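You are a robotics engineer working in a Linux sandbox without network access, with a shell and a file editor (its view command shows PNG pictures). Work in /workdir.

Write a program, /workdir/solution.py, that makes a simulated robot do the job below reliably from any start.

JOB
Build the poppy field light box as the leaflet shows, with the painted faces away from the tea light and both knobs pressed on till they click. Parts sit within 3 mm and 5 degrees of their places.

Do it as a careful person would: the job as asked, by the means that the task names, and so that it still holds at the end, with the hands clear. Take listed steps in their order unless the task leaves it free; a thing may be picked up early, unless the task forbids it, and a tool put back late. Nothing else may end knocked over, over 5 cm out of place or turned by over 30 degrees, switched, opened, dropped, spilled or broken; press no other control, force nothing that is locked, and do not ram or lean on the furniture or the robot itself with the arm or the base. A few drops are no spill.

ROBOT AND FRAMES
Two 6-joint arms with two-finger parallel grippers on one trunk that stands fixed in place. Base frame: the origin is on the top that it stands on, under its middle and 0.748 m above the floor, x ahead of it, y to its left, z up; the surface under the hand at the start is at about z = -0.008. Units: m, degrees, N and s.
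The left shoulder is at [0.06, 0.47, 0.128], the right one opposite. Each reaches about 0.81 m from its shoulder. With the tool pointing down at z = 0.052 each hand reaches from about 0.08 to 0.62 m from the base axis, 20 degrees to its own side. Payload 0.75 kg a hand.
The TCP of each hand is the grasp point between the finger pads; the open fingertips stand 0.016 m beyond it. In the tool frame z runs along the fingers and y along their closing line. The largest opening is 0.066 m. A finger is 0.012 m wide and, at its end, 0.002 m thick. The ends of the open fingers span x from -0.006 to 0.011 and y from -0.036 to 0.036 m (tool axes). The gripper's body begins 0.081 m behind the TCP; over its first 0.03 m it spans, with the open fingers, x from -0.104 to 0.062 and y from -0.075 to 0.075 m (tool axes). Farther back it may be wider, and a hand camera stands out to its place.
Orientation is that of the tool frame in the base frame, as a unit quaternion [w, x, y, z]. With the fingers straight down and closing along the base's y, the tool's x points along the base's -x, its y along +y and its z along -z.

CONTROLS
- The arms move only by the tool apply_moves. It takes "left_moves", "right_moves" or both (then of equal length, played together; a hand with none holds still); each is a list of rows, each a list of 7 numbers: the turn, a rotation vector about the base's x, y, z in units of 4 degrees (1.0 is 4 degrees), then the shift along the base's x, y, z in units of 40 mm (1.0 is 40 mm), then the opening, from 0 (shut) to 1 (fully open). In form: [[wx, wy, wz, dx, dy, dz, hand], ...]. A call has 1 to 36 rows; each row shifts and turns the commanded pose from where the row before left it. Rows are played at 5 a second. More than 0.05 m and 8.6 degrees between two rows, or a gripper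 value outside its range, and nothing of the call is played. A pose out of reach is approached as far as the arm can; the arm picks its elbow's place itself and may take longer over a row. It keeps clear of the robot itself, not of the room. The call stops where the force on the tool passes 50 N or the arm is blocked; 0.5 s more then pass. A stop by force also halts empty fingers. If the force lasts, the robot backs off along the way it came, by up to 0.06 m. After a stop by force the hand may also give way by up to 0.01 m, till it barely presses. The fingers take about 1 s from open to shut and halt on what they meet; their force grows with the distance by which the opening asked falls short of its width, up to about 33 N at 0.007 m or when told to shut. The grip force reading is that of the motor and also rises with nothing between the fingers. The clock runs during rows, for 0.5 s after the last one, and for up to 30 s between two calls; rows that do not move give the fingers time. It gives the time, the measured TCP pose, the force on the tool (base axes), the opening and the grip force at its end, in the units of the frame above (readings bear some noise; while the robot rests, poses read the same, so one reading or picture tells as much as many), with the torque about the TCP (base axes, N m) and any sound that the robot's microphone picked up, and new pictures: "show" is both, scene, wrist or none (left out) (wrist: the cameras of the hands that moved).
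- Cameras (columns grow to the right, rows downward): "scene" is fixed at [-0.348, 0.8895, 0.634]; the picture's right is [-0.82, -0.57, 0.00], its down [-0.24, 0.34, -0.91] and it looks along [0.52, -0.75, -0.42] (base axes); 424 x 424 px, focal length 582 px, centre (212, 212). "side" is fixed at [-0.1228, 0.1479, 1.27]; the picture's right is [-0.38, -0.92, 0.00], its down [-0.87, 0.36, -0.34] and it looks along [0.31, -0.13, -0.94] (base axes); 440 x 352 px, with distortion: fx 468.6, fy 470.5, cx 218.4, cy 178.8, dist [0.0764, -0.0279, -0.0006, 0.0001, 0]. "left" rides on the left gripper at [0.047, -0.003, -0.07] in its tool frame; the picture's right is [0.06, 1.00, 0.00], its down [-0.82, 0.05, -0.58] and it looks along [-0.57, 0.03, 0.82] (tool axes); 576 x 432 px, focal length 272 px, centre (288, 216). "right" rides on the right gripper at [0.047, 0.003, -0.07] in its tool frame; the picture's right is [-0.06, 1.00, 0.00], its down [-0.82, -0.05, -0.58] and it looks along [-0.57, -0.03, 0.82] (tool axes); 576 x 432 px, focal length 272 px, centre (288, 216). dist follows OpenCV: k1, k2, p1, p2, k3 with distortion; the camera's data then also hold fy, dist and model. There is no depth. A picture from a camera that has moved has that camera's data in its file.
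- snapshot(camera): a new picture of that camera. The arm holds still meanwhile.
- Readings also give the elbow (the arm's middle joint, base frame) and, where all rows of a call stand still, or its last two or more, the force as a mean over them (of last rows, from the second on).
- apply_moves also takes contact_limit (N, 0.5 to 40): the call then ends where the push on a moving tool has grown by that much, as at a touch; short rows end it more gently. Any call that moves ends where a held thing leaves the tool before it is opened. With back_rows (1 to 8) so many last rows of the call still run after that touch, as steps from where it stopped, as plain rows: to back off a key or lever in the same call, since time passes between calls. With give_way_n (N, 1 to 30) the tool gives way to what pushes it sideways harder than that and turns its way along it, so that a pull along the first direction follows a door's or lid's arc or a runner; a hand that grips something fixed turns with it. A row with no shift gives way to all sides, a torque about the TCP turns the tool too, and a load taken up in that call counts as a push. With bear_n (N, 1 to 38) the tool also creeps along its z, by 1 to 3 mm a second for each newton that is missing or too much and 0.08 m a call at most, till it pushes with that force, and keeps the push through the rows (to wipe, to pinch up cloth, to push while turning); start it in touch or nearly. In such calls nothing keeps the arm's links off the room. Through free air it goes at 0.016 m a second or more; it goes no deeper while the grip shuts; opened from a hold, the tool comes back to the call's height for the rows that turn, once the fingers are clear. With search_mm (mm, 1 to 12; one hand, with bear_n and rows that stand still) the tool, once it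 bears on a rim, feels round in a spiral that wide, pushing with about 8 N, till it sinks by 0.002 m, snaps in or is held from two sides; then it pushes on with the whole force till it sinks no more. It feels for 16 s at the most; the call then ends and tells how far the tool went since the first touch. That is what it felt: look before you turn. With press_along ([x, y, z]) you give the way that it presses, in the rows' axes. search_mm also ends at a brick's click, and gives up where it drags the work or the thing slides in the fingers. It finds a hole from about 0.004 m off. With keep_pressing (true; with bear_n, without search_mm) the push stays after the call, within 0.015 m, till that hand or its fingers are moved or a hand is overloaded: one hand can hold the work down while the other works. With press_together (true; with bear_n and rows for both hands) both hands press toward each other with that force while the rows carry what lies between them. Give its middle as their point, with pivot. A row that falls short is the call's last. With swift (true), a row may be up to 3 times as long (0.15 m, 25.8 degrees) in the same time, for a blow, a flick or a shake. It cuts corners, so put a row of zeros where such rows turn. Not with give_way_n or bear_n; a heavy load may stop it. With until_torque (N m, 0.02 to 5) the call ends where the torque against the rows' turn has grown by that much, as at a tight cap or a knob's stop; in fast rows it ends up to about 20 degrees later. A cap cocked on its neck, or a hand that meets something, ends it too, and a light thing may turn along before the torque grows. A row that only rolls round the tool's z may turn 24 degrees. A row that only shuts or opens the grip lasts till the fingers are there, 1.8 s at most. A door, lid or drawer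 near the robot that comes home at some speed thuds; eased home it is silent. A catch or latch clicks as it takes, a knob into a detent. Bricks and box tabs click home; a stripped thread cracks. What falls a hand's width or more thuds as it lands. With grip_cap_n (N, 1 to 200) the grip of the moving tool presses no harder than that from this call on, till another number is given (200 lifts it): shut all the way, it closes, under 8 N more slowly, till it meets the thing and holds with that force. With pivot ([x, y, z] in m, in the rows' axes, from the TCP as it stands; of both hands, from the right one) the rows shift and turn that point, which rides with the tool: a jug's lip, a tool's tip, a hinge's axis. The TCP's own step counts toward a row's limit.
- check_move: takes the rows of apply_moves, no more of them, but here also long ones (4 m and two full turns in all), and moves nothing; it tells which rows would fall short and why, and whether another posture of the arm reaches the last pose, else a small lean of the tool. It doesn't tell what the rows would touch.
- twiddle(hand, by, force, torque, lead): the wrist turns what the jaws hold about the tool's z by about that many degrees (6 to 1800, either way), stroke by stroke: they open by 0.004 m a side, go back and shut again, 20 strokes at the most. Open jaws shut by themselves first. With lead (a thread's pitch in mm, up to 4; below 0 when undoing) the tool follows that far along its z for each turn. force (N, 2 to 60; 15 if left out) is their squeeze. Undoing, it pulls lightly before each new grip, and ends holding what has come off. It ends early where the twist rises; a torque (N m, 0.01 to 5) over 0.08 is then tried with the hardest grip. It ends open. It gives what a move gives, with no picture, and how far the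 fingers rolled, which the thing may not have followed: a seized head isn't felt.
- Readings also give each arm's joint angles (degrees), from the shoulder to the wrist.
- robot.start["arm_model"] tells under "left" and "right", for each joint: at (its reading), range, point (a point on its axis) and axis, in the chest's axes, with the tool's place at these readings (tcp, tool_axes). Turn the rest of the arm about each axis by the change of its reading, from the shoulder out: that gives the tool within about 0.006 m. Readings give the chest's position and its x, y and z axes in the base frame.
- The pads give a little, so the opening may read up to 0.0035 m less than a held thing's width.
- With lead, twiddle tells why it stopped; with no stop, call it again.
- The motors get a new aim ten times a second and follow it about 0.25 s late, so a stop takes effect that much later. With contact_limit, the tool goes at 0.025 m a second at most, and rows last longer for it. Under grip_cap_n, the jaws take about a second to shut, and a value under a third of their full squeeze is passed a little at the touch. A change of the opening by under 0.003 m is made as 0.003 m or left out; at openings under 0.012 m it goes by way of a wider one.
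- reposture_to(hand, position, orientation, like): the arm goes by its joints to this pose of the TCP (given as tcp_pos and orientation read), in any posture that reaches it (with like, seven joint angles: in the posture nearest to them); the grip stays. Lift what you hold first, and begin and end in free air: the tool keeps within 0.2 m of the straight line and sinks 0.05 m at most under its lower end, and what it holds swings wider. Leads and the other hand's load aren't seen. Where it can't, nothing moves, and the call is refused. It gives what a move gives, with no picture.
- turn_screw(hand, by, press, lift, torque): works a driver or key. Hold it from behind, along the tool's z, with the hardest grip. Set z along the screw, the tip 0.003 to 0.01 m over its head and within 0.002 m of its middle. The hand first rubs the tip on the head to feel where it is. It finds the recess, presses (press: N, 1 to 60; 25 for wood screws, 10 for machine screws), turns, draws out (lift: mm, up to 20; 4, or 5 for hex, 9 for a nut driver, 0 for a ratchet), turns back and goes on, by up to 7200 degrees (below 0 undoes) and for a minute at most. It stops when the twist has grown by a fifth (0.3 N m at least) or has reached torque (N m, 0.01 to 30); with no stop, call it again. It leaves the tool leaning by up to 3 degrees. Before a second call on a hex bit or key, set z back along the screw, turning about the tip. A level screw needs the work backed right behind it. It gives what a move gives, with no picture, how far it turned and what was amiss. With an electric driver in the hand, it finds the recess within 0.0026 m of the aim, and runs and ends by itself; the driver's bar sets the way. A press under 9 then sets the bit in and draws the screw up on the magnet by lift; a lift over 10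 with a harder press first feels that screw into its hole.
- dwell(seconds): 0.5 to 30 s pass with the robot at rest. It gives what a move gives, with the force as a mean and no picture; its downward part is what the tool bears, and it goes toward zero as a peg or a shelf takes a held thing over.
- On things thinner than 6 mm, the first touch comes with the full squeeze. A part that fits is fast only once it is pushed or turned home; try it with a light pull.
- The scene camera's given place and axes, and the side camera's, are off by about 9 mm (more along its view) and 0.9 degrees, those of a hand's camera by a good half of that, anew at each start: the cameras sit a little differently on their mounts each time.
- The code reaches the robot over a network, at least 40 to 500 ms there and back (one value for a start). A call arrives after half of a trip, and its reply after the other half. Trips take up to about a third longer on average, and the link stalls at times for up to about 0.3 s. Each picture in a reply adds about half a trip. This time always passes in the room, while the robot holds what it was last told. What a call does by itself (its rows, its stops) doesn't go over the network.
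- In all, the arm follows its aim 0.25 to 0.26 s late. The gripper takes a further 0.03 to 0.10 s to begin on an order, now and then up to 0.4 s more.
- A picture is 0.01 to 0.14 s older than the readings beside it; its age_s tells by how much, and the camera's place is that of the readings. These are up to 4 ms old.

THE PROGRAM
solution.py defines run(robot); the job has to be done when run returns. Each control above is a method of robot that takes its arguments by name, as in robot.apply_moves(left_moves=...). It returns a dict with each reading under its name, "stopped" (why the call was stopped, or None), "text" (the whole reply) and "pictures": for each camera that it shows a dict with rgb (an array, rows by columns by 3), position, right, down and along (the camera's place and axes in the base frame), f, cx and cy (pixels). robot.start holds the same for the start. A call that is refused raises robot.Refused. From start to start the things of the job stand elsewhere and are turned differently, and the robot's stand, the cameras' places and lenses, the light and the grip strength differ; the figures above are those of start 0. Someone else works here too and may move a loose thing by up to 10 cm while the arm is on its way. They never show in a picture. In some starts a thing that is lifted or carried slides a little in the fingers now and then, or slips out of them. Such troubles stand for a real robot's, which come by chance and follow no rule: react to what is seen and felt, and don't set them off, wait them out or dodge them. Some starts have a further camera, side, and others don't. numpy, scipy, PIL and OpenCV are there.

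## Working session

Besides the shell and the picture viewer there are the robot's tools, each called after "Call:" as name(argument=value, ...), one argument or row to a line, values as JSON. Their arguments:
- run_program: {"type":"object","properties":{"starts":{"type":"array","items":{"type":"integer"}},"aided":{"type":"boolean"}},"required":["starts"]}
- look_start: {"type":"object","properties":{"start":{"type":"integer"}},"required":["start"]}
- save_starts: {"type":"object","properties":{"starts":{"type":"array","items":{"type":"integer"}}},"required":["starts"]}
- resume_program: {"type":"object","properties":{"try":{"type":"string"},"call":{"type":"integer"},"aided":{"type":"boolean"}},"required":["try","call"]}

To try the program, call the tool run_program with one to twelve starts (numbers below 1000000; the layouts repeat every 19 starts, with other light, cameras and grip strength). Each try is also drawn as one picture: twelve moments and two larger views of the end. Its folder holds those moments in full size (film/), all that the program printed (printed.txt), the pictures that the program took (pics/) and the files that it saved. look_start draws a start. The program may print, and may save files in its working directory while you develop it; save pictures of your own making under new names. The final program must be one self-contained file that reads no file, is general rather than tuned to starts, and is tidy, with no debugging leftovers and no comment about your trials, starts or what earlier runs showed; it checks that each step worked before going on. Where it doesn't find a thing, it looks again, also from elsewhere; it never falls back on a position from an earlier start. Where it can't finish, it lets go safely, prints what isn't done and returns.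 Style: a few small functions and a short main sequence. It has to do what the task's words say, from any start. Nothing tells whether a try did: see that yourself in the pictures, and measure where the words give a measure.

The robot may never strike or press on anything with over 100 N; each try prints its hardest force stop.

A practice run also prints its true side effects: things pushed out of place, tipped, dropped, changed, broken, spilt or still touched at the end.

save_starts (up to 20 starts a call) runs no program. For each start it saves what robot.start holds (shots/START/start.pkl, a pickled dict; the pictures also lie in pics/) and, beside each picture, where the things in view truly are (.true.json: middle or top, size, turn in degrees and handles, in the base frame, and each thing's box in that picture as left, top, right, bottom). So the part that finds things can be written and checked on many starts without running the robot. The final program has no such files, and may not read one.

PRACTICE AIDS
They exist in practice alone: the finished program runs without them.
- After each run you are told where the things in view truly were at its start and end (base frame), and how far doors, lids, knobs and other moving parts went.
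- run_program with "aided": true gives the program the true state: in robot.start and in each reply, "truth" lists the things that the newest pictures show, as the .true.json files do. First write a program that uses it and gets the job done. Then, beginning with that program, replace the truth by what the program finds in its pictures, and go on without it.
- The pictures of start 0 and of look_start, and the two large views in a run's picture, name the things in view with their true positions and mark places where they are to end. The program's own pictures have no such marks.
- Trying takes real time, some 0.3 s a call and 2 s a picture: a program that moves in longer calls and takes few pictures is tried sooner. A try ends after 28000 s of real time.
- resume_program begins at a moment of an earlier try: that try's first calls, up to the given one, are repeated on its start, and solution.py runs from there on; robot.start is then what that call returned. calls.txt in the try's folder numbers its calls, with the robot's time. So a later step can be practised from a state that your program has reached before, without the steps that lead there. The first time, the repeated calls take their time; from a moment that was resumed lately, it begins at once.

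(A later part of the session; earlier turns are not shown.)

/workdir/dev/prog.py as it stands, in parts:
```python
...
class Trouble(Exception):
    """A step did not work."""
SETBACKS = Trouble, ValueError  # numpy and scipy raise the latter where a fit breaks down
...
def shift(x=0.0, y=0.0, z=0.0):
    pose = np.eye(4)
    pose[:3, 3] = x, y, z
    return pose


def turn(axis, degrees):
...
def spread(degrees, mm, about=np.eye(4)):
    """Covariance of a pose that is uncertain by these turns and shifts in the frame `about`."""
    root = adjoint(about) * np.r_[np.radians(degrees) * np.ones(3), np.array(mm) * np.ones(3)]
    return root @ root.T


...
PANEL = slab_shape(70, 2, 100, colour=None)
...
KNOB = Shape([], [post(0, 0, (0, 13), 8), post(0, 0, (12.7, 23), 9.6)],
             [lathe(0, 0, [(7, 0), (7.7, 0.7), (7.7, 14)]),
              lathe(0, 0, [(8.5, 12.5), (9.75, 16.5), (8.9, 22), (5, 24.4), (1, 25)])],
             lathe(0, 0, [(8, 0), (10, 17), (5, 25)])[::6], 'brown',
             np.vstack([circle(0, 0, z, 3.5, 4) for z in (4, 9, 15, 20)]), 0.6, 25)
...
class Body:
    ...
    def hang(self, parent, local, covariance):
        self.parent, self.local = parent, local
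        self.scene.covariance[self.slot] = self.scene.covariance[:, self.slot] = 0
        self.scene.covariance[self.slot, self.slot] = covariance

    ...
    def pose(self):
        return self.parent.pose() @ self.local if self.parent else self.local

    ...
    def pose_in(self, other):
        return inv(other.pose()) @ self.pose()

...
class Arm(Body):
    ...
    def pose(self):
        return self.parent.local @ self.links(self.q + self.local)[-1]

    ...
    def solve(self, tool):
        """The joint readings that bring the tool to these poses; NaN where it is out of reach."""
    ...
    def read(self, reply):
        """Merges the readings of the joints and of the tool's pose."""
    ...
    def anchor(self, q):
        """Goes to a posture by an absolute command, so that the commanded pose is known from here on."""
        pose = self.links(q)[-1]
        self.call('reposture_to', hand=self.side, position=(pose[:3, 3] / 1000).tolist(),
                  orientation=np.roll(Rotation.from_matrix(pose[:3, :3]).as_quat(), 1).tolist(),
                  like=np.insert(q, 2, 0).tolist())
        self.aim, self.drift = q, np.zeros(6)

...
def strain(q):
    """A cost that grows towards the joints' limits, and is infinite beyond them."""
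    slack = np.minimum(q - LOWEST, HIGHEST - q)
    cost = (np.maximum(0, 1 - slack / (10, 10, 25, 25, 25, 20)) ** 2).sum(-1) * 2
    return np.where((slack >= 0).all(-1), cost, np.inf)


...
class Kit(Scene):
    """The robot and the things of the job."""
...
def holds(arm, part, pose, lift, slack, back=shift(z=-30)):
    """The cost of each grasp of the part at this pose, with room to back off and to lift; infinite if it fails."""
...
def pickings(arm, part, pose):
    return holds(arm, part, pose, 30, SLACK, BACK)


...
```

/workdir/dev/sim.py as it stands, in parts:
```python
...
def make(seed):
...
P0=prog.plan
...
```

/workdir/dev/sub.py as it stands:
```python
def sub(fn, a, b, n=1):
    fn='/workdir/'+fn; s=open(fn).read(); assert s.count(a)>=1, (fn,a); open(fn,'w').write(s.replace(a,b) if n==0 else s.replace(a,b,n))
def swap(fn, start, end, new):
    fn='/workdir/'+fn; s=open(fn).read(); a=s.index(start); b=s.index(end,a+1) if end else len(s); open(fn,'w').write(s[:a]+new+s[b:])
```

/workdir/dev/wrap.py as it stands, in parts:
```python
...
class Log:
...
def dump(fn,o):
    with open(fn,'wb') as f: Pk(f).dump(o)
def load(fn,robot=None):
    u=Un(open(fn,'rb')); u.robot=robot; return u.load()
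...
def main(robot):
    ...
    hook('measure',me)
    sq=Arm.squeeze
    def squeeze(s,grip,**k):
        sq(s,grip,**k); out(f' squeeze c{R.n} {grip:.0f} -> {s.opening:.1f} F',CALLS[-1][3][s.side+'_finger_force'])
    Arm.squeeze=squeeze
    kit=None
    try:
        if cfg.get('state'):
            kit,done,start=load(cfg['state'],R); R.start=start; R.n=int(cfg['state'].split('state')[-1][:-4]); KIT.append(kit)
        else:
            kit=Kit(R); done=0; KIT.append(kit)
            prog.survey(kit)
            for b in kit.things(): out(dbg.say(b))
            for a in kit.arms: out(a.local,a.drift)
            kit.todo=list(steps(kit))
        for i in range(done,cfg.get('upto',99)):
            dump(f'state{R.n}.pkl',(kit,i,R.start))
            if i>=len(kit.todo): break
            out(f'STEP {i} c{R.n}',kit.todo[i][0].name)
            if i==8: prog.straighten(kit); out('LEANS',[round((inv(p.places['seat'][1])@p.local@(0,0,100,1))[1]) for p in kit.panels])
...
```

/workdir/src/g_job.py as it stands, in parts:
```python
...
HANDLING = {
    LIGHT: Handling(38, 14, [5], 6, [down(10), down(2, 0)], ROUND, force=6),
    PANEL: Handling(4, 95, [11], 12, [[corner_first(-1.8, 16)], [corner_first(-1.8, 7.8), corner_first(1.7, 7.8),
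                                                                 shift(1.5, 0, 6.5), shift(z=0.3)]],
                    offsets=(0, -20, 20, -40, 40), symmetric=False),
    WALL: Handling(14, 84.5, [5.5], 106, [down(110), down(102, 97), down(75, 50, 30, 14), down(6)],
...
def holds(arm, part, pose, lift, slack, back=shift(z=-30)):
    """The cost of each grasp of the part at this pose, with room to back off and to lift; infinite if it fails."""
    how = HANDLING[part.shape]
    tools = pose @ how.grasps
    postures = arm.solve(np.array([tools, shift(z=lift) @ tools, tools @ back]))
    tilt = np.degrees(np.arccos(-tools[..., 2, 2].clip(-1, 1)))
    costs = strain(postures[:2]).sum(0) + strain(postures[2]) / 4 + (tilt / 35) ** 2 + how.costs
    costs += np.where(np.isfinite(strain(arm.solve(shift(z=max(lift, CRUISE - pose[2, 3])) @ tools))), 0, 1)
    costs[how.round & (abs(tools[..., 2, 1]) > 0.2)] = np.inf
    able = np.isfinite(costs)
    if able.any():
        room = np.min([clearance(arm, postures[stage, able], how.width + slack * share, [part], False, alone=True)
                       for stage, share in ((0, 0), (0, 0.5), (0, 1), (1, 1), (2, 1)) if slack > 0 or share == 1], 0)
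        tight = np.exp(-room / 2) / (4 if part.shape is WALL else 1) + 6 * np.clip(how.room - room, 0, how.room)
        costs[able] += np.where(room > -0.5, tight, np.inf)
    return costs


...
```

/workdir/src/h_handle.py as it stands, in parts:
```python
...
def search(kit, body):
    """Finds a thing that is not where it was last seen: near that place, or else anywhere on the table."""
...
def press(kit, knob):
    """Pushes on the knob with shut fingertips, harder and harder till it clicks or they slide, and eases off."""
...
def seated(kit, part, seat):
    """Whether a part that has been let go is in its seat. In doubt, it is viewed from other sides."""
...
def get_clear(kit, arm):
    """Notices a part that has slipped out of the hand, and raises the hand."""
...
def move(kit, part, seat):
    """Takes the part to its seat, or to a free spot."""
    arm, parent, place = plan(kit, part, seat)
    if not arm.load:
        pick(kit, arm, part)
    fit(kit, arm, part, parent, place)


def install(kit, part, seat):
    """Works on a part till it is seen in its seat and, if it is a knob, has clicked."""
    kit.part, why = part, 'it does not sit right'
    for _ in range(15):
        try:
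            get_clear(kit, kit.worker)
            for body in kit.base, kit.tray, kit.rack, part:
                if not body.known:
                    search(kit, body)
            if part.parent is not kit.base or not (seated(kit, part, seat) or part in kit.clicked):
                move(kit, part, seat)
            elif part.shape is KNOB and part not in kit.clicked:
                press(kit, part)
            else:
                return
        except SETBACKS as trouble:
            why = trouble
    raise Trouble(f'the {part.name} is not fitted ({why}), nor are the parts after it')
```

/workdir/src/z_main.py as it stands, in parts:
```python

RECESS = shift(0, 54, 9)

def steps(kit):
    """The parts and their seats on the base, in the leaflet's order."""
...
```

```bash
cd /workdir && cat src/c_arm.py
```

```text
# ---------------------------------------------------------------- arms

JOINT_AXES = Z, Y, Y, Z, Y, Z
LINKS = [np.eye(4), shift(60, 0, 300), shift(z=300), np.eye(4), shift(z=199.7), np.eye(4)]
LOWEST = np.array([-60, -20, 27, -110, 15, -168])
HIGHEST = np.array([130, 66, 150, 110, 120, 168])
TIP = 16
WOBBLE = spread(0.15, 0.6)
SAG = np.array([0, 0.16, 0.1, 0.3, 0.2, 0])
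GIVE = np.array([0.2, 0.22, 0.19, 0.4, 0.4, 0.4])
HAND_BALLS = np.array([(0, y, -96, 22) for y in range(-60, 61, 30)]
                      + [(47, 0, -75, 16), (28, 0, -82, 12), (-45, 0, -130, 25), (-75, 0, -125, 35)]
                      + [(0, 0, z, 36) for z in (-130, -165, -205)])
HAND_SOLIDS = np.array([block((-22, 22), (-76, 76), (-112, -80)), block((-105, 30), (-28, 28), (-230, -100))])


def finger_size(z):
    """Half the width and the thickness of a finger at a place along the tool."""
    return 6 + 0.37 * (TIP - z), 2 + 0.32 * (TIP - z)


def hand_balls(opening):
    balls = [(x * (half - thick / 2), y * (opening + thick) / 2, z, thick / 2)
             for z in (TIP - 1, 9, 1, -10, -25, -48) for half, thick in [finger_size(z)]
             for x in (-1, 0, 1) for y in (-1, 1)]
    return np.vstack([balls, HAND_BALLS + (0, 0, 0, 5)])


def finger_solid(side):
    return solid([(x * (half + 1.5), side * y, z) for z in (TIP + 1, -62) for half, thick in [finger_size(z)]
                  for x in (-1, 1) for y in (0, thick + 1.5)])


FINGERS = {side: finger_solid(side) for side in (1, -1)}


class Arm(Body):
    """An arm's flange. Its six errors in the filter are the offsets of the joint readings, held in `local`."""

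    def __init__(self, scene, robot, side):
        self.robot, self.side, self.sign = robot, side, 1 if side == 'left' else -1
        self.senses = np.array([-self.sign, 1, 1, -self.sign, 1, -self.sign])
        self.root = shift(60, 470 * self.sign, 128)
        stand = Body(scene, side + ' stand', None, None, np.eye(4), spread(0.3, 3.5, self.root))
        super().__init__(scene, side, None, stand, np.zeros(6), np.eye(6) * 2.3 ** 2)
        self.tool = Body(scene, side + ' tool', None, self, np.eye(4), WOBBLE)
        self.read(robot.start)
        picture = robot.start['pictures'][side]
        mount = np.eye(4)
        mount[:3, :3] = Rotation.from_matrix(np.array([picture[k] for k in ('right', 'down', 'along')]).T).as_matrix()
        mount[:3, 3] = np.array(picture['position']) * 1000
        self.camera = Body(scene, side + ' camera', None, self.tool, inv(self.links(self.q)[-1]) @ mount,
                           spread(0.5, 3.5))
        self.aim, self.grip, self.looked_from, self.load, self.claims = self.q, self.opening, self.q, None, []
        self.drift = np.zeros(6)
        scene.arms.append(self)

    def links(self, angles):
        """The nominal pose of each joint, the last being the tool's."""
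        pose, poses = self.root, []
        for j, axis in enumerate(JOINT_AXES):
            poses.append(pose @ turn(axis, self.senses[j] * angles[..., j]))
            pose = poses[-1] @ LINKS[j]
        return poses

    def screws(self, angles):
        """The twist in the room for one degree of each joint."""
        poses = self.links(angles)
        axes = np.array([pose[:3, axis] * sense for pose, axis, sense in zip(poses, JOINT_AXES, self.senses)])
        return np.radians(np.c_[axes, np.cross([pose[:3, 3] for pose in poses], axes)].T)

    def levers(self, angles, point):
        """The torque on each joint (N m) for one newton that presses down on a point."""
        screws = self.screws(angles)
        return -np.degrees(np.cross(screws[:3].T, point[:3])[:, 2] + screws[5]) / 1000

    def softness(self, angles):
        """How far each joint's aim has to lead against the arm's weight, and how much more against friction."""
        poses = self.links(angles)
        load = sum(-weight * self.levers(angles, poses[joint] @ centre) * (np.arange(6) <= joint)
                   for joint, weight, centre in ((1, 8, (30, 0, 150, 1)), (2, 7, (0, 0, 150, 1)),
                                                 (5, 10, (-20, 0, -120, 1))))
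        return SAG * load + self.drift, np.maximum(0.17, 0.1 + 0.085 * abs(load))

    def correct(self, error):
        self.local = self.local + error

    def pose(self):
        return self.parent.local @ self.links(self.q + self.local)[-1]

    def jacobian(self):
        rows = self.parent.jacobian()
        rows[:, self.slot] = self.screws(self.q + self.local)
        return rows

    def solve(self, tool):
        """The joint readings that bring the tool to these poses; NaN where it is out of reach."""
        flange = inv(self.parent.local @ self.root) @ tool @ inv(self.tool.local)
        x, y, z = np.moveaxis((flange @ inv(LINKS[4]))[..., :3, 3], -1, 0)
        upper, fore, crank = np.hypot(60, 300), 300, np.arctan2(60, 300)
        far = np.sqrt(x * x + y * y + z * z)
        with np.errstate(invalid='ignore'):
            elbow = np.arccos((far ** 2 - upper ** 2 - fore ** 2) / (2 * upper * fore)) + crank
            raised = np.arccos((far ** 2 + upper ** 2 - fore ** 2) / (2 * upper * far)) + crank
        angles = list(np.degrees([np.arctan2(y, x), np.arctan2(np.hypot(x, y), z) - raised, elbow]))
        wrist = turn(Y, -angles[1] - angles[2]) @ turn(Z, -angles[0]) @ flange
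        angles += list(np.degrees([np.arctan2(wrist[..., 1, 2], wrist[..., 0, 2]),
                                   np.arccos(np.clip(wrist[..., 2, 2], -1, 1)),
                                   np.arctan2(wrist[..., 2, 1], -wrist[..., 2, 0])]))
        return np.stack(angles, -1) * self.senses - self.local

    def demand(self, postures):
        if not (np.array(postures)[..., 2] > LOWEST[2] - 9).all():
            raise Trouble(f'the {self.side} arm does not reach so far')

    def read(self, reply):
        """Merges the readings of the joints and of the tool's pose."""
        joints = np.delete(reply[self.side + '_joint angles'], 2)
        pose = shift(*np.multiply(reply[self.side + '_tcp_pos'], 1000))
        pose[:3, :3] = Rotation.from_quat(np.roll(reply[self.side + '_orientation'], -1)).as_matrix()
        tool, noise = self.links(joints)[-1], np.repeat([np.radians(0.035), 0.13], 3)
        rows = np.vstack([adjoint(inv(tool)) @ self.screws(joints) / noise[:, None], np.eye(6) / 0.03])
        self.q = joints + np.linalg.lstsq(rows, np.r_[twist_of(inv(tool) @ pose) / noise, np.zeros(6)], rcond=None)[0]
        self.opening = reply[self.side + '_gripper_width'] * 1000
        self.scene.listen(reply)

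    def solids(self):
        fingers = [FINGERS[side] @ shift(y=-side * self.opening / 2) for side in (1, -1)]
        return np.concatenate([fingers, HAND_SOLIDS]) @ inv(self.tool.pose())

    def other(self):
        return self.scene.arms[self is self.scene.arms[0]]

    def balls(self, q, opening, laden=True):
        """Centres and radii of balls that fill the hand, its load and the arm."""
        poses = self.parent.local @ self.links(q + self.local)
        balls = hand_balls(opening)
        if self.load and laden:
            balls = np.vstack([balls, np.pad(carry(self.load.local, self.load.shape.skin), ((0, 0), (0, 1)))])
        fore = carry(poses[2], np.outer([0, 50, 100, 150, 200, 250], (0, 0, 1)))
        upper = carry(poses[1], np.outer([120, 180, 240, 300], (0, 0, 1)))
        centres = np.concatenate([carry(poses[-1] @ self.tool.local, balls[:, :3]), fore, upper], -2)
        return centres, np.r_[balls[:, 3], [36] * 10]

    def call(self, control, **arguments):
        try:
            reply = getattr(self.robot, control)(**arguments)
        except self.robot.Refused as refusal:
            raise Trouble(f'the {self.side} arm cannot go there: {refusal}') from refusal
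        self.read(reply)
        return reply

    def send(self, aims, grip, **options):
        """Commands a row of joint aims."""
        poses = self.links(np.array([self.aim, *aims]))[-1]
        turns = Rotation.from_matrix(poses[1:, :3, :3] @ poses[:-1, :3, :3].swapaxes(1, 2)).as_rotvec(degrees=True)
        rows = []
        for row in np.c_[turns / 4, np.diff(poses[:, :3, 3], axis=0) / 40]:
            parts = int(max(norm(row[:3]) / 2, norm(row[3:]) / 1.2)) + 1
            rows += [[*(row / parts).tolist(), float(grip / 66)]] * parts
        self.grip = grip
        for first in range(0, len(rows), 36):
            reply = self.call('apply_moves', **{self.side + '_moves': rows[first:first + 36]}, **options)
            if reply['stopped'] or re.search('out of reach|commanded pose is now the measured', reply['text']):
                self.aim, self.drift = self.q, np.zeros(6)
                raise Trouble(f'the {self.side} arm stopped: {reply["stopped"] or "out of reach"}')
        self.aim = aims[-1]

    def follow(self, path, grip=None, free=True):
        """Moves the joint readings along a path. In free air, what they fall short corrects later aims."""
        self.demand(path)
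        last, way, aims = self.q, np.zeros(6), []
        for q in path:
            moves = (abs(q - last) > 0.08) | (np.sign(q - last) == way)
            way, last = np.where(moves, np.sign(q - last), way), np.where(moves, q, last)
            sag, play = self.softness(last)
            aims.append(last + sag + way * play)
        self.send(aims + aims[-1:] * (1 + (len(path) > 6)), self.grip if grip is None else grip)
        if free:
            self.drift = self.drift + 0.5 * (last - self.q).clip(-1, 1)

    def anchor(self, q):
        """Goes to a posture by an absolute command, so that the commanded pose is known from here on."""
        pose = self.links(q)[-1]
        self.call('reposture_to', hand=self.side, position=(pose[:3, 3] / 1000).tolist(),
                  orientation=np.roll(Rotation.from_matrix(pose[:3, :3]).as_quat(), 1).tolist(),
                  like=np.insert(q, 2, 0).tolist())
        self.aim, self.drift = q, np.zeros(6)

    def squeeze(self, grip, **options):
        self.send([self.aim] * 3, grip, **options)

    def push(self, q, point, force):
        """Presses straight down on a point from a posture: the aims lead by as much as the joints give."""
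        (sag, play), levers = self.softness(q), self.levers(q + self.local, point)
        aim = q + sag + GIVE * levers * force + play * np.clip(levers * force, -1, 1)
        self.send(np.linspace(self.aim, aim, 4)[[1, 2, 3, 3, 3, 3]], self.grip)
```

```bash
cd /workdir && sed -n 139,206p runs/032_start989281/dev.txt | cut -c1-200; grep -n "^\[" runs/032_start989281/dev.txt | head; python - <<'E'
import pickle
s=pickle.load(open('/workdir/shots/0/start.pkl','rb'))
for j in s['arm_model']['left']['joints'] if 'joints' in s['arm_model']['left'] else s['arm_model']['left']: print(j)
E
```

```text
STEP 1 c78 blue panel
PLAN c78 blue panel left tilt 0/0 base [ 0. 15.  8.]
  travel c80 right [ 25.  -5.  85.   0. 101.  -0.] err [-0.   0.4 -0.3  0.1  0.5 -0.3]
  travel c81 left [ 55.  -6. 111.   1.  74. -25.] err [ 0.  -0.1  0.2  0.1 -0.2  0.2]
  ev073 c82 l  ok  blue panel [  0.  -35.1   6.2] yaw 0.0 tilt 0.8 match 0.97 on panel rack n [59] S0 0.1s
  settle 1.44 in 0
  settle 0.89 in 0
 squeeze c85 0 -> 2.9 F 32.5
  travel c89 left [ 63.  45.  30.   1. 103. -23.] err [-0.  -0.8  0.8  0.1 -0.5  0.2]
  travel c90 right [  31.   39.   64.   48.   95. -114.] err [ 0.1  0.4 -0.9 -0.5  0.2  0.3]
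  ev074 c91 r  ok  base [294.  -14.6   0. ] yaw -84.3 tilt 0.0 match 0.93 on table n [404] S0 0.1s
  ev075 c91 r  ok  blue panel [ 0.8 -0.3 99.5] yaw -179.9 tilt 180.0 match 0.92 on left tool n [97] S0 0.0s
 measure c91 in base [-0.2 14.9 79.2] in tool [ 0.8 -0.3 99.5]
 BIAS panel 0 0.1 0.3 1.0
  settle 1.15 in 0
 lower c91 z76.9 err [-0.2 -0.1  2.3] [ 0.2 -0.4  0. ]
  settle 2.20 in 0
 lower c92 z29.7 err [-0.2 -0.7 -4.3] [ 0.   0.4 -0.3]
  ev076 c94 r+l  ok  base [294.  -14.6   0. ] yaw -84.2 tilt 0.0 match 0.89 on table n [252, 140] S0 0.3s
  ev077 c94 r+l  ok  base [294.  -14.6   0. ] yaw -84.2 tilt 0.0 match 0.90 on table n [252, 140] S0 0.1s
  ev078 c94 r+l  ok  blue panel [ 0.8 -0.1 99.6] yaw -179.9 tilt 179.9 match 0.86 on left tool n [104, 25] S0 0.1s
  ev079 c94 r+l  ok  blue panel [ 0.8 -0.1 99.6] yaw -179.9 tilt 179.9 match 0.86 on left tool n [104, 25] S0 0.1s
 measure c94 in base [-2.  14.4 25.4] in tool [ 0.8 -0.1 99.6]
 BIAS panel 1 -0.4 0.6 1.0
  settle 0.91 in 5
 lower c99 z27.7 err [ 0.5 -0.3 -1.5] [ 0.1  0.  -0.2]
 lower c100 z19.5 err [-0.9  0.  -1.3] [0.1 0.2 0. ]
 lower c103 z19.5 err [-2.3  1.2  0.9] [ 0.2 -0.4 -0.1]
 NUDGE 3 True
 lower c106 z14.5 err [ 1.  -0.   2.1] [ 0.2 -0.5  0.1]
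 NUDGE 3 True
 lower c109 z8.3 err [ 1.4 -0.1  5.1] [ 0.4 -1.1  0.1]
 NUDGE 3 False
 RETRY
  settle 2.19 in 1
 lower c111 z29.7 err [ 0.2 -1.8 -1.6] [-0.2  0.   0.2]
  ev080 c113 r+l  ok  base [294.  -14.8   0. ] yaw -84.2 tilt 0.0 match 0.88 on table n [255, 144] S0 0.2s
  ev081 c113 r+l  ok  base [294.  -14.8   0. ] yaw -84.2 tilt 0.0 match 0.89 on table n [255, 144] S0 0.1s
  ev082 c113 r+l  ok  blue panel [-5.1  0.1 99. ] yaw -179.9 tilt 176.0 match 0.88 on left tool n [105, 26] S0 0.1s
  ev083 c113 r+l  ok  blue panel [-5.1  0.1 99. ] yaw -179.9 tilt 175.9 match 0.87 on left tool n [105, 26] S0 0.1s
 measure c113 in base [ 4.  13.4 28.4] in tool [-5.1  0.1 99. ]
 BIAS panel 1 0.3 0.2 0.9
  TROUBLE 113 the left arm does not reach so far
 squeeze c114 0 -> 2.9 F 33.0
PLAN c115 blue panel left tilt 1/0 base [ 0. 15.  8.]
  travel c116 left [ 64.  50.  29.  -0. 104. -23.] err [ 0.  -0.3  0.7 -0.  -0.4  0.1]
  travel c120 right [ 87.   1. 129. -72.  42. 106.] err [-0.3 -0.   0.5 -0.1 -0.1  0.3]
  ev084 c121 r  ok  base [293.9 -14.8   0. ] yaw -84.4 tilt 0.0 match 0.89 on table n [364] S0 0.1s
  ev085 c121 r  ok  base [294.  -14.7   0. ] yaw -84.4 tilt 0.0 match 0.89 on table n [365] S0 0.1s
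  ev086 c121 r  ok  blue panel [-5.2 -0.2 99.1] yaw -179.9 tilt 175.9 match 0.95 on left tool n [117] S0 0.0s
 measure c121 in base [-0.2 14.7 42.1] in tool [-5.2 -0.2 99.1]
 BIAS panel 0 -0.3 0.2 1.1
  settle 0.53 in 0
 lower c121 z43.0 err [-0.2 -0.3 -0.8] [-0.1  0.   0. ]
  TROUBLE 121 the left arm does not reach so far
 squeeze c122 0 -> 2.9 F 33.2
PLAN c122 blue panel left tilt 0/0 base [ 0. 15.  8.]
  travel c123 left [ 64.  50.  29.  -0. 104. -23.] err [-0.  -0.2  0.6  0.  -0.4  0.2]
  travel c127 right [  29.   28.   82.   49.   83. -114.] err [ 0.1  0.  -0.2 -0.2  0.2 -0.3]
  ev087 c128 r  ok  base [293.9 -14.8   0. ] yaw -84.3 tilt 0.0 match 0.92 on table n [297] S0 0.1s
  ev088 c128 r  ok  blue panel [-5.7  0.1 98.7] yaw 180.0 tilt 176.0 match 0.93 on left tool n [111] S0 0.0s
 measure c128 in base [ 0.3 15.  42.5] in tool [-5.7  0.1 98.7]
 BIAS panel 0 -0.9 -0.0 0.8
  settle 0.45 in 0
 lower c128 z43.0 err [ 0.3  0.  -0.5] [0.  0.1 0.2]
  TROUBLE 128 the left arm does not reach so far
 squeeze c129 0 -> 2.9 F 32.9
PLAN c129 blue panel left tilt 0/0 base [ 0. 15.  8.]
98:[-0.22 -0.07 -0.13 -1.09  1.22  1.84] [-0.03  0.04  0.09 -0.08  0.13  0.05]
99:[ 0.54  0.37 -0.32 -0.15 -0.23 -0.61] [ 0.08 -0.19  0.01 -0.03  0.04  0.02]
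at
range
point
axis
slides
tcp
tool_axes
```

```bash
cd /workdir && cp -r src src_v9a 2>/dev/null; cat dev/sub.py; cat dev/sim.py; ls runs/031_start1234 | grep state; grep STEP runs/031_start1234/dev.txt; sed -n 130,150p runs/027_start1234/calls.txt | cut -c1-160
```

```text
def sub(fn, a, b, n=1):
    fn='/workdir/'+fn; s=open(fn).read(); assert s.count(a)>=1, (fn,a); open(fn,'w').write(s.replace(a,b) if n==0 else s.replace(a,b,n))
def swap(fn, start, end, new):
    fn='/workdir/'+fn; s=open(fn).read(); a=s.index(start); b=s.index(end,a+1) if end else len(s); open(fn,'w').write(s[:a]+new+s[b:])
"""kinematic dry run of the planner on the true layouts"""
from dbg import *
import os,json,sys,time,glob
def make(seed):
    n=seed%19; G=np.random.default_rng(seed)
    class R:
        start=pickle.load(open(f'/workdir/shots/{n}/start.pkl','rb'))
        def snapshot(s,camera): return s.start
    kit=Kit(R()); T={}
    for f in glob.glob(f'/workdir/shots/{n}/pics/*.true.json'):
        for t in json.load(open(f))['things']: T[t['name'],tuple(t['centre'])]=t
    T=list(T.values()); z0=[t for t in T if t['name']=='grooved base'][0]['foot_top_z'][0]*1000; kit.table.local=shift(z=z0)
    def get(name): return [t for t in T if name in t['name']]
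    def P(t,z): return shift(t['centre'][0]*1000,t['centre'][1]*1000,z)@turn(Z,t['yaw'])
    def put(b,p,par=None): b.hang(par or kit.table,p,spread(.1,.3)); b.known=True
    put(kit.base,P(get('grooved')[0],0)); put(kit.tray,P(get('case parts')[0],0)); put(kit.rack,P(get('cut-out')[0],0)); kit.rack.shape=RACK
    put(kit.leaflet,P(get('leaflet')[0],0)@shift(y=-96.5)); put(kit.light,P(get('tea light')[0],6)); put(kit.roof,P(get('roof')[0],6))
    for b,c in zip(kit.panels,PAINTS): put(b,inv(kit.rack.local)@P(get(c+' ')[-1] if c!='yellow' else get('wheat')[0],6),kit.rack); b.name=c
    for b,t in zip(kit.walls,get('side wall')): put(b,P(t,6)@turn(Z,90))
    for b,t in zip(kit.knobs,get('knob')): put(b,P(t,6) if t['tilt']<40 else P(t,6)@shift(-12,0,8)@turn(Y,83.2))
    for a in kit.arms: a.q=REST*1.; a.local=G.standard_normal(6)*(1,1,1,2,2,2)*(seed>18); kit.covariance[a.slot]*=.01; kit.covariance[a.camera.slot]*=.01
    return kit
def follow(s,path,grip=None,free=True):
    s.demand(path); s.q=path[-1]
    if grip is not None: s.grip=s.opening=grip
def squeeze(s,grip,**k): s.grip=grip; s.opening=grip if grip else HANDLING[CUR[0].shape].width
Arm.send=lambda s,aims,grip,**k:s.scene.listen({'text':'heard: click'})
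Arm.anchor=lambda s,q:follow(s,[q])
Arm.follow=follow; Arm.squeeze=squeeze; CUR=[0]
def loc(body,views,*a,**k):
    N.append(sum(len(v.edges_of(body)) for v in views)); body.match=1; return True
prog.locate=loc; N=[]
P0=prog.plan
def plan_(kit,part,seat):
    t=time.time(); r=P0(kit,part,seat); arm,par,pl=r; g=kit.grasp; a=(part.pose()@g)[2,2]; b=(par.pose()@pl@g)[2,2]
    print(f"{part.name[:2]}:{arm.side[0]}{np.degrees(np.arccos(-a*.99999)):.0f}/{np.degrees(np.arccos(-b*.99999)):.0f}"+(f"d{(inv(g)@(0,0,16.5,1))[2]:.1f}g{min(clearance(arm,arm.solve(part.pose()@g),w,[part],False,alone=True) for w in (20,24,28,32,36)):.1f}" if part.shape is KNOB else '')+('' if par is kit.base else '>'+str(pl[:2,3].round().astype(int))),end=' ',flush=True); return r
prog.plan=plan_
ini=Trouble.__init__; Trouble.__init__=lambda s,m:(print('['+m[:14]+']',end=''),ini(s,m))[0]
if __name__=='__main__':
  for n in map(int,sys.argv[1:]):
    kit=make(n); t=time.time(); print(n,end=': ')
    try:
        for i,(part,seat) in enumerate(list(steps(kit))):
            CUR[0]=part
            if i<int(os.environ.get('FROM',0)): part.hang(kit.base,seat,spread(.1,.1)); part.remember(kit.base,seat)
            else:
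                if i==8: straighten(kit); [print(touch(kit,p,p.local@shift(0,12,12.5)).side[0],end='') or get_clear(kit,kit.worker) for p in kit.panels[::4]]
                install(kit,part,seat)
                if i>8: touch(kit,part,shift(z=15)@part.local)
    except Trouble as e: print('FAILED',end='')
    print(f'{time.time()-t:.0f}s')
state110.pkl
state144.pkl
state190.pkl
state249.pkl
state281.pkl
state315.pkl
state354.pkl
state389.pkl
state48.pkl
state77.pkl
STEP 0 c48 tea light
STEP 1 c77 blue panel
STEP 2 c110 purple panel
STEP 3 c144 yellow panel
STEP 4 c190 red panel
STEP 5 c249 green panel
STEP 6 c281 side wall
STEP 7 c315 side wall
STEP 8 c354 roof
STEP 9 c389 knob
130 409.8 s snapshot
131 410.7 s snapshot
132 410.9 s snapshot
133 417.4 s apply_moves
134 423.7 s apply_moves
135 423.9 s snapshot
136 425.8 s apply_moves
137 427.4 s apply_moves
138 429.1 s apply_moves
139 430.8 s apply_moves
140 432.5 s apply_moves
141 434.2 s apply_moves
142 437.1 s apply_moves
143 438.4 s apply_moves
144 441.5 s apply_moves
145 441.6 s snapshot
146 445.2 s apply_moves
147 445.4 s snapshot
148 448.5 s apply_moves
149 448.7 s snapshot
150 451.9 s apply_moves
```

```bash
cd /workdir/dev && export OMP_NUM_THREADS=1 && (python sim.py 0 1 2 3 4 5 6 7 8 > /tmp/simA0.txt 2>&1 & python sim.py 9 10 11 12 13 14 15 16 17 18 > /tmp/simA1.txt 2>&1; wait); cat /tmp/simA0.txt /tmp/simA1.txt | cut -c1-260; echo $((989281 % 19))
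```

```text
0: te:r10/10 bl:l10/10 pu:l0/0 ye:l0/0 re:l10/10 gr:l0/0 si:r0/0>[120 -10] si:l0/0 si:r0/0 lrro:r0/0 kn:r33/50d11.5g3.0 kn:r0/0d11.5g11.8 22s
1: te:r0/0 bl:l0/0 pu:l0/0 ye:l0/0 re:l0/0 gr:l10/10 si:r10/10>[320  10] si:l10/10 si:r0/0 llro:r10/10 kn:r33/50d11.5g3.0 kn:r10/10d11.5g11.0 20s
2: te:r0/0 bl:l20/20 pu:l10/10 ye:l20/20 re:l40/40 gr:l40/40 si:r0/0 si:r0/0 rrro:r10/10 kn:r3/3d11.5g3.3>[ 128 -210] kn:r23/60d11.5g3.5 kn:r10/10d11.5g11.0 29s
3: te:r0/0 bl:l0/0 pu:l0/0 ye:l0/0 re:l10/10 gr:l0/0 si:r10/10>[320 -10] si:l10/10 si:r10/10 rlro:r10/10 kn:r0/0d11.5g11.8 kn:r0/0d11.5g11.8 19s
4: te:r0/0 bl:l0/0 pu:l0/0 ye:l0/0 re:l10/10 gr:l0/0 si:r20/20 si:r30/30 rlro:r10/10 kn:r7/7d11.5g1.7>[ 212 -218] kn:r33/50d11.5g3.0 kn:r33/50d11.5g3.0 18s
5: te:r0/0 bl:l10/10 pu:l10/10 ye:l10/10 re:l10/10 gr:l20/20 si:r0/0>[160 -30] si:l0/0 si:r0/0 llro:r10/10 kn:r30/30d11.5g9.7 kn:r0/0d11.5g11.8 15s
6: te:r10/10 bl:l0/0 pu:l0/0 ye:l0/0 re:l10/10 gr:l0/0 si:r0/0 si:r10/10 rrro:r10/10 kn:r0/0d11.5g11.8 kn:r10/10d11.5g9.3 24s
7: te:r20/20 bl:l20/20 pu:l10/10 ye:l0/0 re:l20/20 gr:l10/10 si:r10/10 si:r10/10 lrro:r10/10 kn:r23/60d11.5g3.5 kn:r10/10d11.5g11.0 17s
8: te:r0/0 bl:l0/0 pu:l0/0 ye:l10/10 re:l0/0 gr:l10/10 si:r30/30 si:r0/0 rrro:r0/0 kn:r10/10d11.5g11.0 kn:r0/0d11.5g11.8 21s
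9: te:r0/0 bl:l10/10 pu:l10/10 ye:l0/0 re:l10/10 gr:l0/0 si:r10/10>[360 -30] si:l20/20 si:r0/0 llro:r0/0 kn:r3/3d11.5g5.0>[ 208 -190] kn:r33/50d11.5g3.0 kn:r43/40d11.5g2.7 26s
10: te:r0/0 bl:l10/10 pu:l10/10 ye:l0/0 re:l10/10 gr:l0/0 si:r10/10>[320 -10] si:l10/10 si:r0/0 llro:r0/0 kn:r20/20d11.5g10.3 kn:r3/80d13.0g3.0 21s
11: te:r10/10 bl:l0/0 pu:l0/0 ye:l0/0 re:l10/10 gr:l0/0 si:r0/0>[140  30] si:l0/0 si:r0/0 llro:r10/10 kn:r33/50d11.5g3.0 kn:r0/0d11.5g11.8 18s
12: te:r10/10 bl:l10/10 pu:l10/10 ye:l0/0 re:l10/10 gr:l10/10 si:r0/0>[120  30] si:l0/0 si:r0/0 llro:r10/10 kn:r20/20d11.5g10.3 kn:r7/7d13.0g3.9>[ 168 -150] kn:r33/50d11.5g3.0 30s
13: te:r0/0 bl:l10/10 pu:l0/0 ye:l0/0 re:l10/10 gr:l0/0 si:r30/30 si:r10/10 rlro:r10/10 kn:r3/3d13.0g3.0>[ 200 -202] kn:l33/50d11.5g3.0 kn:r7/7d13.0g3.3>[ 228 -150] kn:r33/50d11.5g3.0 30s
14: te:r10/10 bl:l10/10 pu:l0/0 ye:l0/0 re:l10/10 gr:l0/0 si:r0/0>[140 -10] si:l0/0 si:r0/0 llro:r10/10 kn:r33/50d11.5g3.0 kn:r3/3d13.0g3.0>[ 108 -170] kn:r33/50d11.5g3.0 29s
15: te:r0/0 bl:l10/10 pu:l10/10 ye:l0/0 re:l0/0 gr:l0/0 si:r10/10>[140  70] si:l0/0 si:r0/0 rlro:r0/0 kn:r20/20d11.5g10.3 kn:r3/80d13.0g3.0 19s
16: te:r10/10 bl:l10/10 pu:l10/10 ye:l10/10 re:l0/0 gr:l0/0 si:r50/50 si:r0/0 lrro:r0/0 kn:r20/20d11.5g10.3 kn:r0/0d11.5g11.8 21s
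17: te:r0/0 bl:l20/20 pu:l20/20 ye:l10/10 re:l10/10 gr:l10/10 si:r40/40 si:r0/0 rrro:r10/10 kn:r10/10d11.5g11.0 kn:r3/80d11.5g4.9 22s
18: te:r10/10 bl:l10/10 pu:l10/10 ye:l20/20 re:l20/20>[ 0 72] re:l10/10 gr:l20/20 si:r0/0 si:r10/10 lrro:r0/0 kn:r0/0d11.5g11.8 kn:r10/10d11.5g11.0 30s
8
```

```bash
cd /workdir/dev && export OMP_NUM_THREADS=1 && cat > simreach.py <<'E'
from sim import *
import sim
def plan2(kit,part,seat):
    r=sim.P0(kit,part,seat); arm,par,pl=r; how=HANDLING[part.shape]
    tool=par.pose()@pl@how.way[0][0]@kit.grasp
    m=min([abs(a) for a in range(-30,31) if not arm.solve(tool@turn(Y,a))[2]>22]+[30])
    if m<16: print(f"{part.name[:2]}:{arm.side[0]}{np.degrees(np.arccos(-tool[2,2]*.99999)):.0f} m{m}",end=' ')
    elif par is not kit.base: print(part.name[:2]+'>',end=' ')
    return r
prog.plan=plan2
for n in map(int,sys.argv[1:]):
    kit=make(n); t=time.time(); print(n,end=': ')
    try:
        for i,(part,seat) in enumerate(list(steps(kit))):
            CUR[0]=part; install(kit,part,seat)
    except Trouble as e: print('FAILED',end='')
    print(f'{time.time()-t:.0f}s')
E
(python simreach.py 0 1 2 3 4 5 6 7 8 989281 > /tmp/r0.txt 2>&1 & python simreach.py 9 10 11 12 13 14 15 16 17 18 > /tmp/r1.txt 2>&1; wait); cat /tmp/r0.txt /tmp/r1.txt | cut -c1-200
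python - <<'E'
from sub import *
sub('src/g_job.py',"""    costs[how.round & (abs""","""    costs += sum(strain(arm.solve(shift(z=lift) @ tools @ turn(Y, slip))).clip(0, 1.5) for slip in (-12, 12)) / 2
    costs[how.round & (abs""")
sub('src/g_job.py','''    """The cost of each grasp of the part at this pose, with room to back off and to lift; infinite if it fails."""
''','''    """The cost of each grasp of the part at this pose; infinite if it fails.

    The hand needs room to back off and to lift, and likes reach to spare in case the part turns between the pads.
    """
''')
swap('src/h_handle.py' if 'def install' in open('/workdir/src/h_handle.py').read() else 'src/z_main.py','def install(','RECESS = shift','''def install(kit, part, seat):
    """Works on a part till it is seen in its seat and, if it is a knob, has clicked.

    After every third setback, a part that is still in the hand is put down to be gripped anew.
    """
    kit.part, why, setbacks = part, 'it does not sit right', 0
    for _ in range(15):
        try:
            get_clear(kit, kit.worker)
            for body in kit.base, kit.tray, kit.rack, part:
                if not body.known:
                    search(kit, body)
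            if part.parent is not kit.base or not (seated(kit, part, seat) or part in kit.clicked):
                move(kit, part, None if kit.worker.load and setbacks % 3 == 0 else seat)
            elif part.shape is KNOB and part not in kit.clicked:
                press(kit, part)
            else:
                return
        except SETBACKS as trouble:
            why, setbacks = trouble, setbacks + 1
    raise Trouble(f'the {part.name} is not fitted ({why}), nor are the parts after it')


''')
E
bash build.sh; (python simreach.py 0 1 2 3 4 5 6 7 8 989281 > /tmp/r0.txt 2>&1 & python simreach.py 9 10 11 12 13 14 15 16 17 18 > /tmp/r1.txt 2>&1; wait); echo; cat /tmp/r0.txt /tmp/r1.txt | cut -c1-200
```

```text
0: bl:l13 m10 si> 20s
1: si:r10 m12 ro:r10 m14 14s
2: gr:l37 m5 35s
3: si:r10 m14 18s
4: kn> 18s
5: si> ro:r10 m14 kn:r30 m15 14s
6: 26s
7: 13s
8: bl:l3 m3 pu:l3 m6 re:l3 m9 si:r30 m12 kn:r10 m10 22s
989281: bl:l3 m9 pu:l7 m15 re:l3 m9 si:r30 m12 kn:r10 m10 16s
9: bl:l13 m14 re:l13 m11 si> kn> 26s
10: [no free way fo]bl:l13 m13 [no free way fo]pu:l13 m15 re:l13 m11 si> kn> 33s
11: si> ro:r10 m9 17s
12: si> kn:r20 m6 kn> 33s
13: si:r30 m11 kn> kn> 32s
14: si> ro:r10 m15 kn> 21s
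15: si:r20 m13 kn:r20 m15 19s
16: si:r50 m14 ro:r0 m13 kn:r20 m12 14s
17: kn:r10 m12 20s
18: pu:l13 m15 re> re:l7 m14 gr:l17 m13 si:r10 m9 21s

0: bl:l13 m10 si> 21s
1: si> ro:r10 m14 16s
2: gr:l37 m7 kn> 31s
3: si> 15s
4: kn> 17s
5: si> kn:r30 m13 15s
6: [no free way fo]29s
7: 20s
8: bl:l3 m3 re:l3 m9 si:r30 m12 17s
989281: bl:l3 m3 pu:l7 m15 re:l3 m9 si:r30 m12 20s
9: bl:l13 m7 re:l13 m11 si:r10 m14 kn> 29s
10: bl:l13 m13 re:l13 m11 si> kn> 20s
11: si> ro:r10 m9 17s
12: si> kn> 21s
13: si:r30 m11 kn> kn> 26s
14: si> kn> 22s
15: si> 20s
16: si> kn:r20 m12 22s
17: 19s
18: re> gr:l17 m13 16sTraceback (most recent call last):
  File "<stdin>", line 10, in <module>
  File "/workdir/dev/sub.py", line 4, in swap
    fn='/workdir/'+fn; s=open(fn).read(); a=s.index(start); b=s.index(end,a+1) if end else len(s); open(fn,'w').write(s[:a]+new+s[b:])
                                                              ~~~~~~~^^^^^^^^^
ValueError: substring not found
```

```bash
cd /workdir/dev && export OMP_NUM_THREADS=1 && python - <<'E'
from sub import *
swap('src/h_handle.py','def install(',None,'''def install(kit, part, seat):
    """Works on a part till it is seen in its seat and, if it is a knob, has clicked.

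    After every third setback, a part that is still in the hand is put down to be gripped anew.
    """
    kit.part, why, setbacks = part, 'it does not sit right', 0
    for _ in range(15):
        try:
            get_clear(kit, kit.worker)
            for body in kit.base, kit.tray, kit.rack, part:
                if not body.known:
                    search(kit, body)
            if part.parent is not kit.base or not (seated(kit, part, seat) or part in kit.clicked):
                move(kit, part, None if kit.worker.load and setbacks % 3 == 0 else seat)
            elif part.shape is KNOB and part not in kit.clicked:
                press(kit, part)
            else:
                return
        except SETBACKS as trouble:
            why, setbacks = trouble, setbacks + 1
    raise Trouble(f'the {part.name} is not fitted ({why}), nor are the parts after it')
''')
E
bash build.sh; python - <<'E'
from sim import *
np.set_printoptions(linewidth=200,precision=1,suppress=True)
for n,k in (8,1),(2,5):
    kit=make(n); S=list(steps(kit))
    for part,seat in S[:k]: part.hang(kit.base,seat,spread(.1,.1))
    part,seat=S[k]; how=HANDLING[PANEL]
    for arm in kit.arms:
        s=pickings(arm,part,part.pose()); e=holds(arm,part,shift(z=how.drop+3)@kit.base.pose()@seat,how.entry-how.drop+8,6)
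        side=np.unravel_index((s+e).argmin(),s.shape)[0]
        print(n,arm.side,side); print(np.c_[s[side].reshape(5,19)[:,4:15],e[side].reshape(5,19)[:,4:15]])
E
```

```text
8 left 0
[[inf inf inf inf inf 0.  0.1 0.4 2.2 inf inf 3.9 1.9 0.8 0.3 1.4 2.3 inf inf inf inf inf]
 [inf inf inf inf inf 0.4 0.3 0.6 1.3 inf inf 4.1 2.2 1.1 0.6 0.3 2.  inf inf inf inf inf]
 [inf inf inf inf 0.5 0.3 0.3 0.7 2.7 inf inf 4.1 2.1 1.  0.6 2.1 inf inf inf inf inf inf]
 [inf inf inf inf inf inf 1.1 1.3 2.  4.4 inf 4.7 2.9 1.8 1.3 1.1 2.3 3.3 inf inf inf inf]
 [inf inf inf inf 1.1 1.  1.1 1.5 3.8 inf inf 4.8 2.7 1.8 2.8 3.5 inf inf inf inf inf inf]]
8 right 1
[[4.1 inf inf inf inf inf inf inf inf inf inf 2.1 1.3 0.7 0.3 0.1 1.2 2.2 inf inf inf inf]
 [4.  4.1 inf inf inf inf inf inf inf inf inf 2.3 1.6 1.  0.6 0.3 0.3 2.1 5.  inf inf inf]
 [6.  inf inf inf inf inf inf inf inf inf inf 2.4 1.6 1.  0.6 0.3 2.  inf inf inf inf inf]
 [inf 5.  inf inf inf inf inf inf inf inf inf 3.1 2.3 1.7 1.3 1.1 1.  2.4 3.9 inf inf inf]
 [inf inf inf inf inf inf inf inf inf inf inf 3.1 2.3 1.7 1.3 2.3 3.2 inf inf inf inf inf]]
2 left 0
[[2.  1.3 0.7 0.3 0.1 0.  0.1 0.4 2.4 4.4 inf 6.1 6.2 inf inf inf inf inf inf inf inf inf]
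 [2.3 1.6 1.  0.6 0.3 0.3 0.3 0.6 1.4 4.1 inf inf 5.9 inf inf inf inf inf inf inf inf inf]
 [2.3 1.6 1.  0.6 0.3 0.3 0.3 0.8 3.  inf inf inf 7.3 inf inf inf inf inf inf inf inf inf]
 [3.  2.3 1.7 1.3 1.1 1.  1.1 1.3 2.  4.3 6.6 inf inf inf inf inf inf inf inf inf inf inf]
 [3.  2.3 1.7 1.3 1.1 1.  1.1 2.7 4.4 inf inf inf inf inf inf inf inf inf inf inf inf inf]]
2 right 1
[[4.3 inf inf inf inf inf inf inf inf inf inf 6.6 3.4 1.2 0.5 0.1 0.  0.1 0.5 1.  1.6 3.3]
 [3.4 3.8 inf inf inf inf inf inf inf inf inf 7.6 4.2 1.6 0.8 0.4 0.3 0.4 0.7 1.2 1.8 3.5]
 [5.5 inf inf inf inf inf inf inf inf inf inf inf 2.3 1.3 0.7 0.4 0.3 0.4 0.7 1.2 1.8 3.5]
 [4.1 4.2 5.8 inf inf inf inf inf inf inf inf inf 5.6 3.6 1.6 1.1 1.  1.1 1.5 2.  3.1 inf]
 [inf inf inf inf inf inf inf inf inf inf inf inf 2.8 2.  1.5 1.1 1.  1.1 1.5 2.  2.6 4.3]]
```

```bash
cd /workdir/dev && cp ../src_v9a/g_job.py ../src/g_job.py && bash build.sh && diff -r ../src ../src_v9a | head -30; cat > mkstate.py <<'E'
"""mkstate.py RUN EV STATE CALL: a state file from the kit in an ev file"""
import sys,wrap,types
run,ev,st,call=sys.argv[1:5]; D=f'/workdir/runs/{run}/'
R=wrap.Log(types.SimpleNamespace(start=None,Refused=None))
_,i,start=wrap.load(D+f'state{st}.pkl',R)
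kit=wrap.load(D+f'ev{int(ev):03d}.pkl',R)[0].scene
wrap.dump(f'/workdir/dev/state{call}.pkl',(kit,i,start)); print(i,kit.worker.side,kit.worker.load and kit.worker.load.name)
E
python mkstate.py 032_start989281 83 78 113 && echo '{"state":"/workdir/dev/state113.pkl","upto":2}' > cfg.json
```

```text
diff -r ../src/h_handle.py ../src_v9a/h_handle.py
303,307c303,304
<     """Works on a part till it is seen in its seat and, if it is a knob, has clicked.
< 
<     After every third setback, a part that is still in the hand is put down to be gripped anew.
<     """
<     kit.part, why, setbacks = part, 'it does not sit right', 0
---
>     """Works on a part till it is seen in its seat and, if it is a knob, has clicked."""
>     kit.part, why = part, 'it does not sit right'
315c312
<                 move(kit, part, None if kit.worker.load and setbacks % 3 == 0 else seat)
---
>                 move(kit, part, seat)
321c318
<             why, setbacks = trouble, setbacks + 1
---
>             why = trouble
1 left blue panel
```

Call:
resume_program(
  try="032_start989281",
  call=113,
  aided=true,
)

```text
start 989281: the program ran to its end; ended at 453 s after 59 calls; force stops 0; side effects: none; picture: runs/033_start989281/film.png
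truly, at the start (base frame, m): grooved base middle [0.294, -0.021, 0.057], turned -85.0 degrees; green grass panel middle [0.314, 0.219, 0.051], turned -79.0 degrees; red poppy panel middle [0.208, 0.199, 0.051], turned -79.0 degrees; yellow wheat panel middle [0.349, 0.226, 0.051], turned -79.0 degrees; purple hill panel middle [0.278, 0.213, 0.051], turned -79.0 degrees; blue sky panel middle [0.243, 0.206, 0.051], turned -79.0 degrees; side wall middle [0.395, -0.168, 0.045], turned -84.0 degrees; side wall middle [0.4, -0.22, 0.045], turned -84.0 degrees; case roof middle [0.268, -0.263, 0.013], turned -84.0 degrees; electric tea light middle [0.434, -0.302, 0.019], turned -84.0 degrees; dark wooden knob middle [0.372, -0.281, 0.013], turned -84.0 degrees; dark wooden knob middle [0.377, -0.335, 0.013], turned -84.0 degrees; cut-out board middle [0.278, 0.213, 0.004], turned -79.0 degrees; light box leaflet middle [0.555, 0.004, 0.127], turned -84.0 degrees; case parts board middle [0.335, -0.256, 0.003], turned -84.0 degrees; yellow t-shirt middle [0.343, 0.423, 0.017], its own corners (two of the hem, then the upper outer ends) [[0.32, 0.373, -0.004], [0.284, 0.43, -0.004], [0.309, 0.468, -0.005], [0.418, 0.351, -0.004]], the middle of its top edge [0.333, 0.451, 0.024], 29% lying open
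truly, at the end (base frame, m): grooved base middle [0.294, -0.021, 0.057], turned -85.0 degrees; green grass panel middle [0.314, 0.219, 0.051], turned -79.0 degrees; red poppy panel middle [0.208, 0.198, 0.051], turned -79.0 degrees; yellow wheat panel middle [0.349, 0.226, 0.051], turned -79.0 degrees; purple hill panel middle [0.279, 0.212, 0.051], turned -79.0 degrees; blue sky panel middle [0.31, -0.02, 0.053], turned -85.0 degrees; side wall middle [0.395, -0.168, 0.045], turned -84.0 degrees; side wall middle [0.4, -0.22, 0.045], turned -84.0 degrees; case roof middle [0.268, -0.263, 0.013], turned -84.0 degrees; electric tea light middle [0.348, -0.016, 0.021], turned -29.0 degrees; dark wooden knob middle [0.372, -0.281, 0.013], turned -84.0 degrees; dark wooden knob middle [0.377, -0.335, 0.013], turned -84.0 degrees; light box leaflet middle [0.555, 0.004, 0.127], turned -84.0 degrees; case parts board middle [0.335, -0.256, 0.003], turned -84.0 degrees; cut-out board middle [0.279, 0.212, 0.004], turned -79.0 degrees; napkin middle [0.452, -0.457, 0.022], its own corners [[0.46, -0.377, -0.003], [0.554, -0.497, 0.002], [0.427, -0.562, -0.005], [0.317, -0.425, -0.005]], 31% lying open
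RESULT te0.7 bl1.5 pu233.7 ye261.7 re226.7 gr259.9 si261.2 si136.2 ro260.6 kn371.3 kn229.8  clicks 0
calls 172 pics 15 sim 450 real 424 cpu 8
```

```bash
cd /workdir && grep -n "STEP\|PLAN\|TROUBLE\|  !\|OFFSET\|RETRY" runs/033_start989281/dev.txt | cut -c1-160; cd dev; python - <<'E'
import sys,wrap,types
from prog import *
R=wrap.Log(types.SimpleNamespace(start=None,Refused=None))
kit,i,start=wrap.load('/workdir/runs/031_start1234/state144.pkl',R)
p=kit.panels[2]; print(p.name,i)
kit.worker=kit.left; kit.part=p
p.hang(kit.table,shift(z=60)@p.pose_in(kit.table),spread(1,1)); p.known,p.fumbled=False,True
wrap.dump('/workdir/dev/state142.pkl',(kit,i,start))
from sub import *
sub('dev/wrap.py',"kit,done,start=load(cfg['state'],R); R.start=start;","kit,done,start=load(cfg['state'],R); now=R.start; R.start=start;")
sub('dev/wrap.py',"""        else:
            kit=Kit(R)""","""            if cfg.get('foreign'):
                for a in kit.arms: a.read(now); a.grip=a.opening; a.anchor(a.q+(0,-2,0,0,0,0))
        else:
            kit=Kit(R)""")
E
echo '{"state":"/workdir/dev/state142.pkl","upto":4,"foreign":1}' > cfg.json
```

```text
1:STEP 1 c113 blue panel
3:PLAN c115 blue panel left tilt 3/1 panel rack [  0. -35.   6.]
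32: OFFSET c132 blue panel aside 1.5 above 0.6
34:PLAN c135 blue panel left tilt 1/0 base [ 0. 15.  8.]
71: OFFSET c163 blue panel aside 1.4 above -0.1
77: OFFSET c168 blue panel aside 0.6 above 0.2
82: OFFSET c170 tea light aside 0.4 above -0.5
yellow panel 3
```

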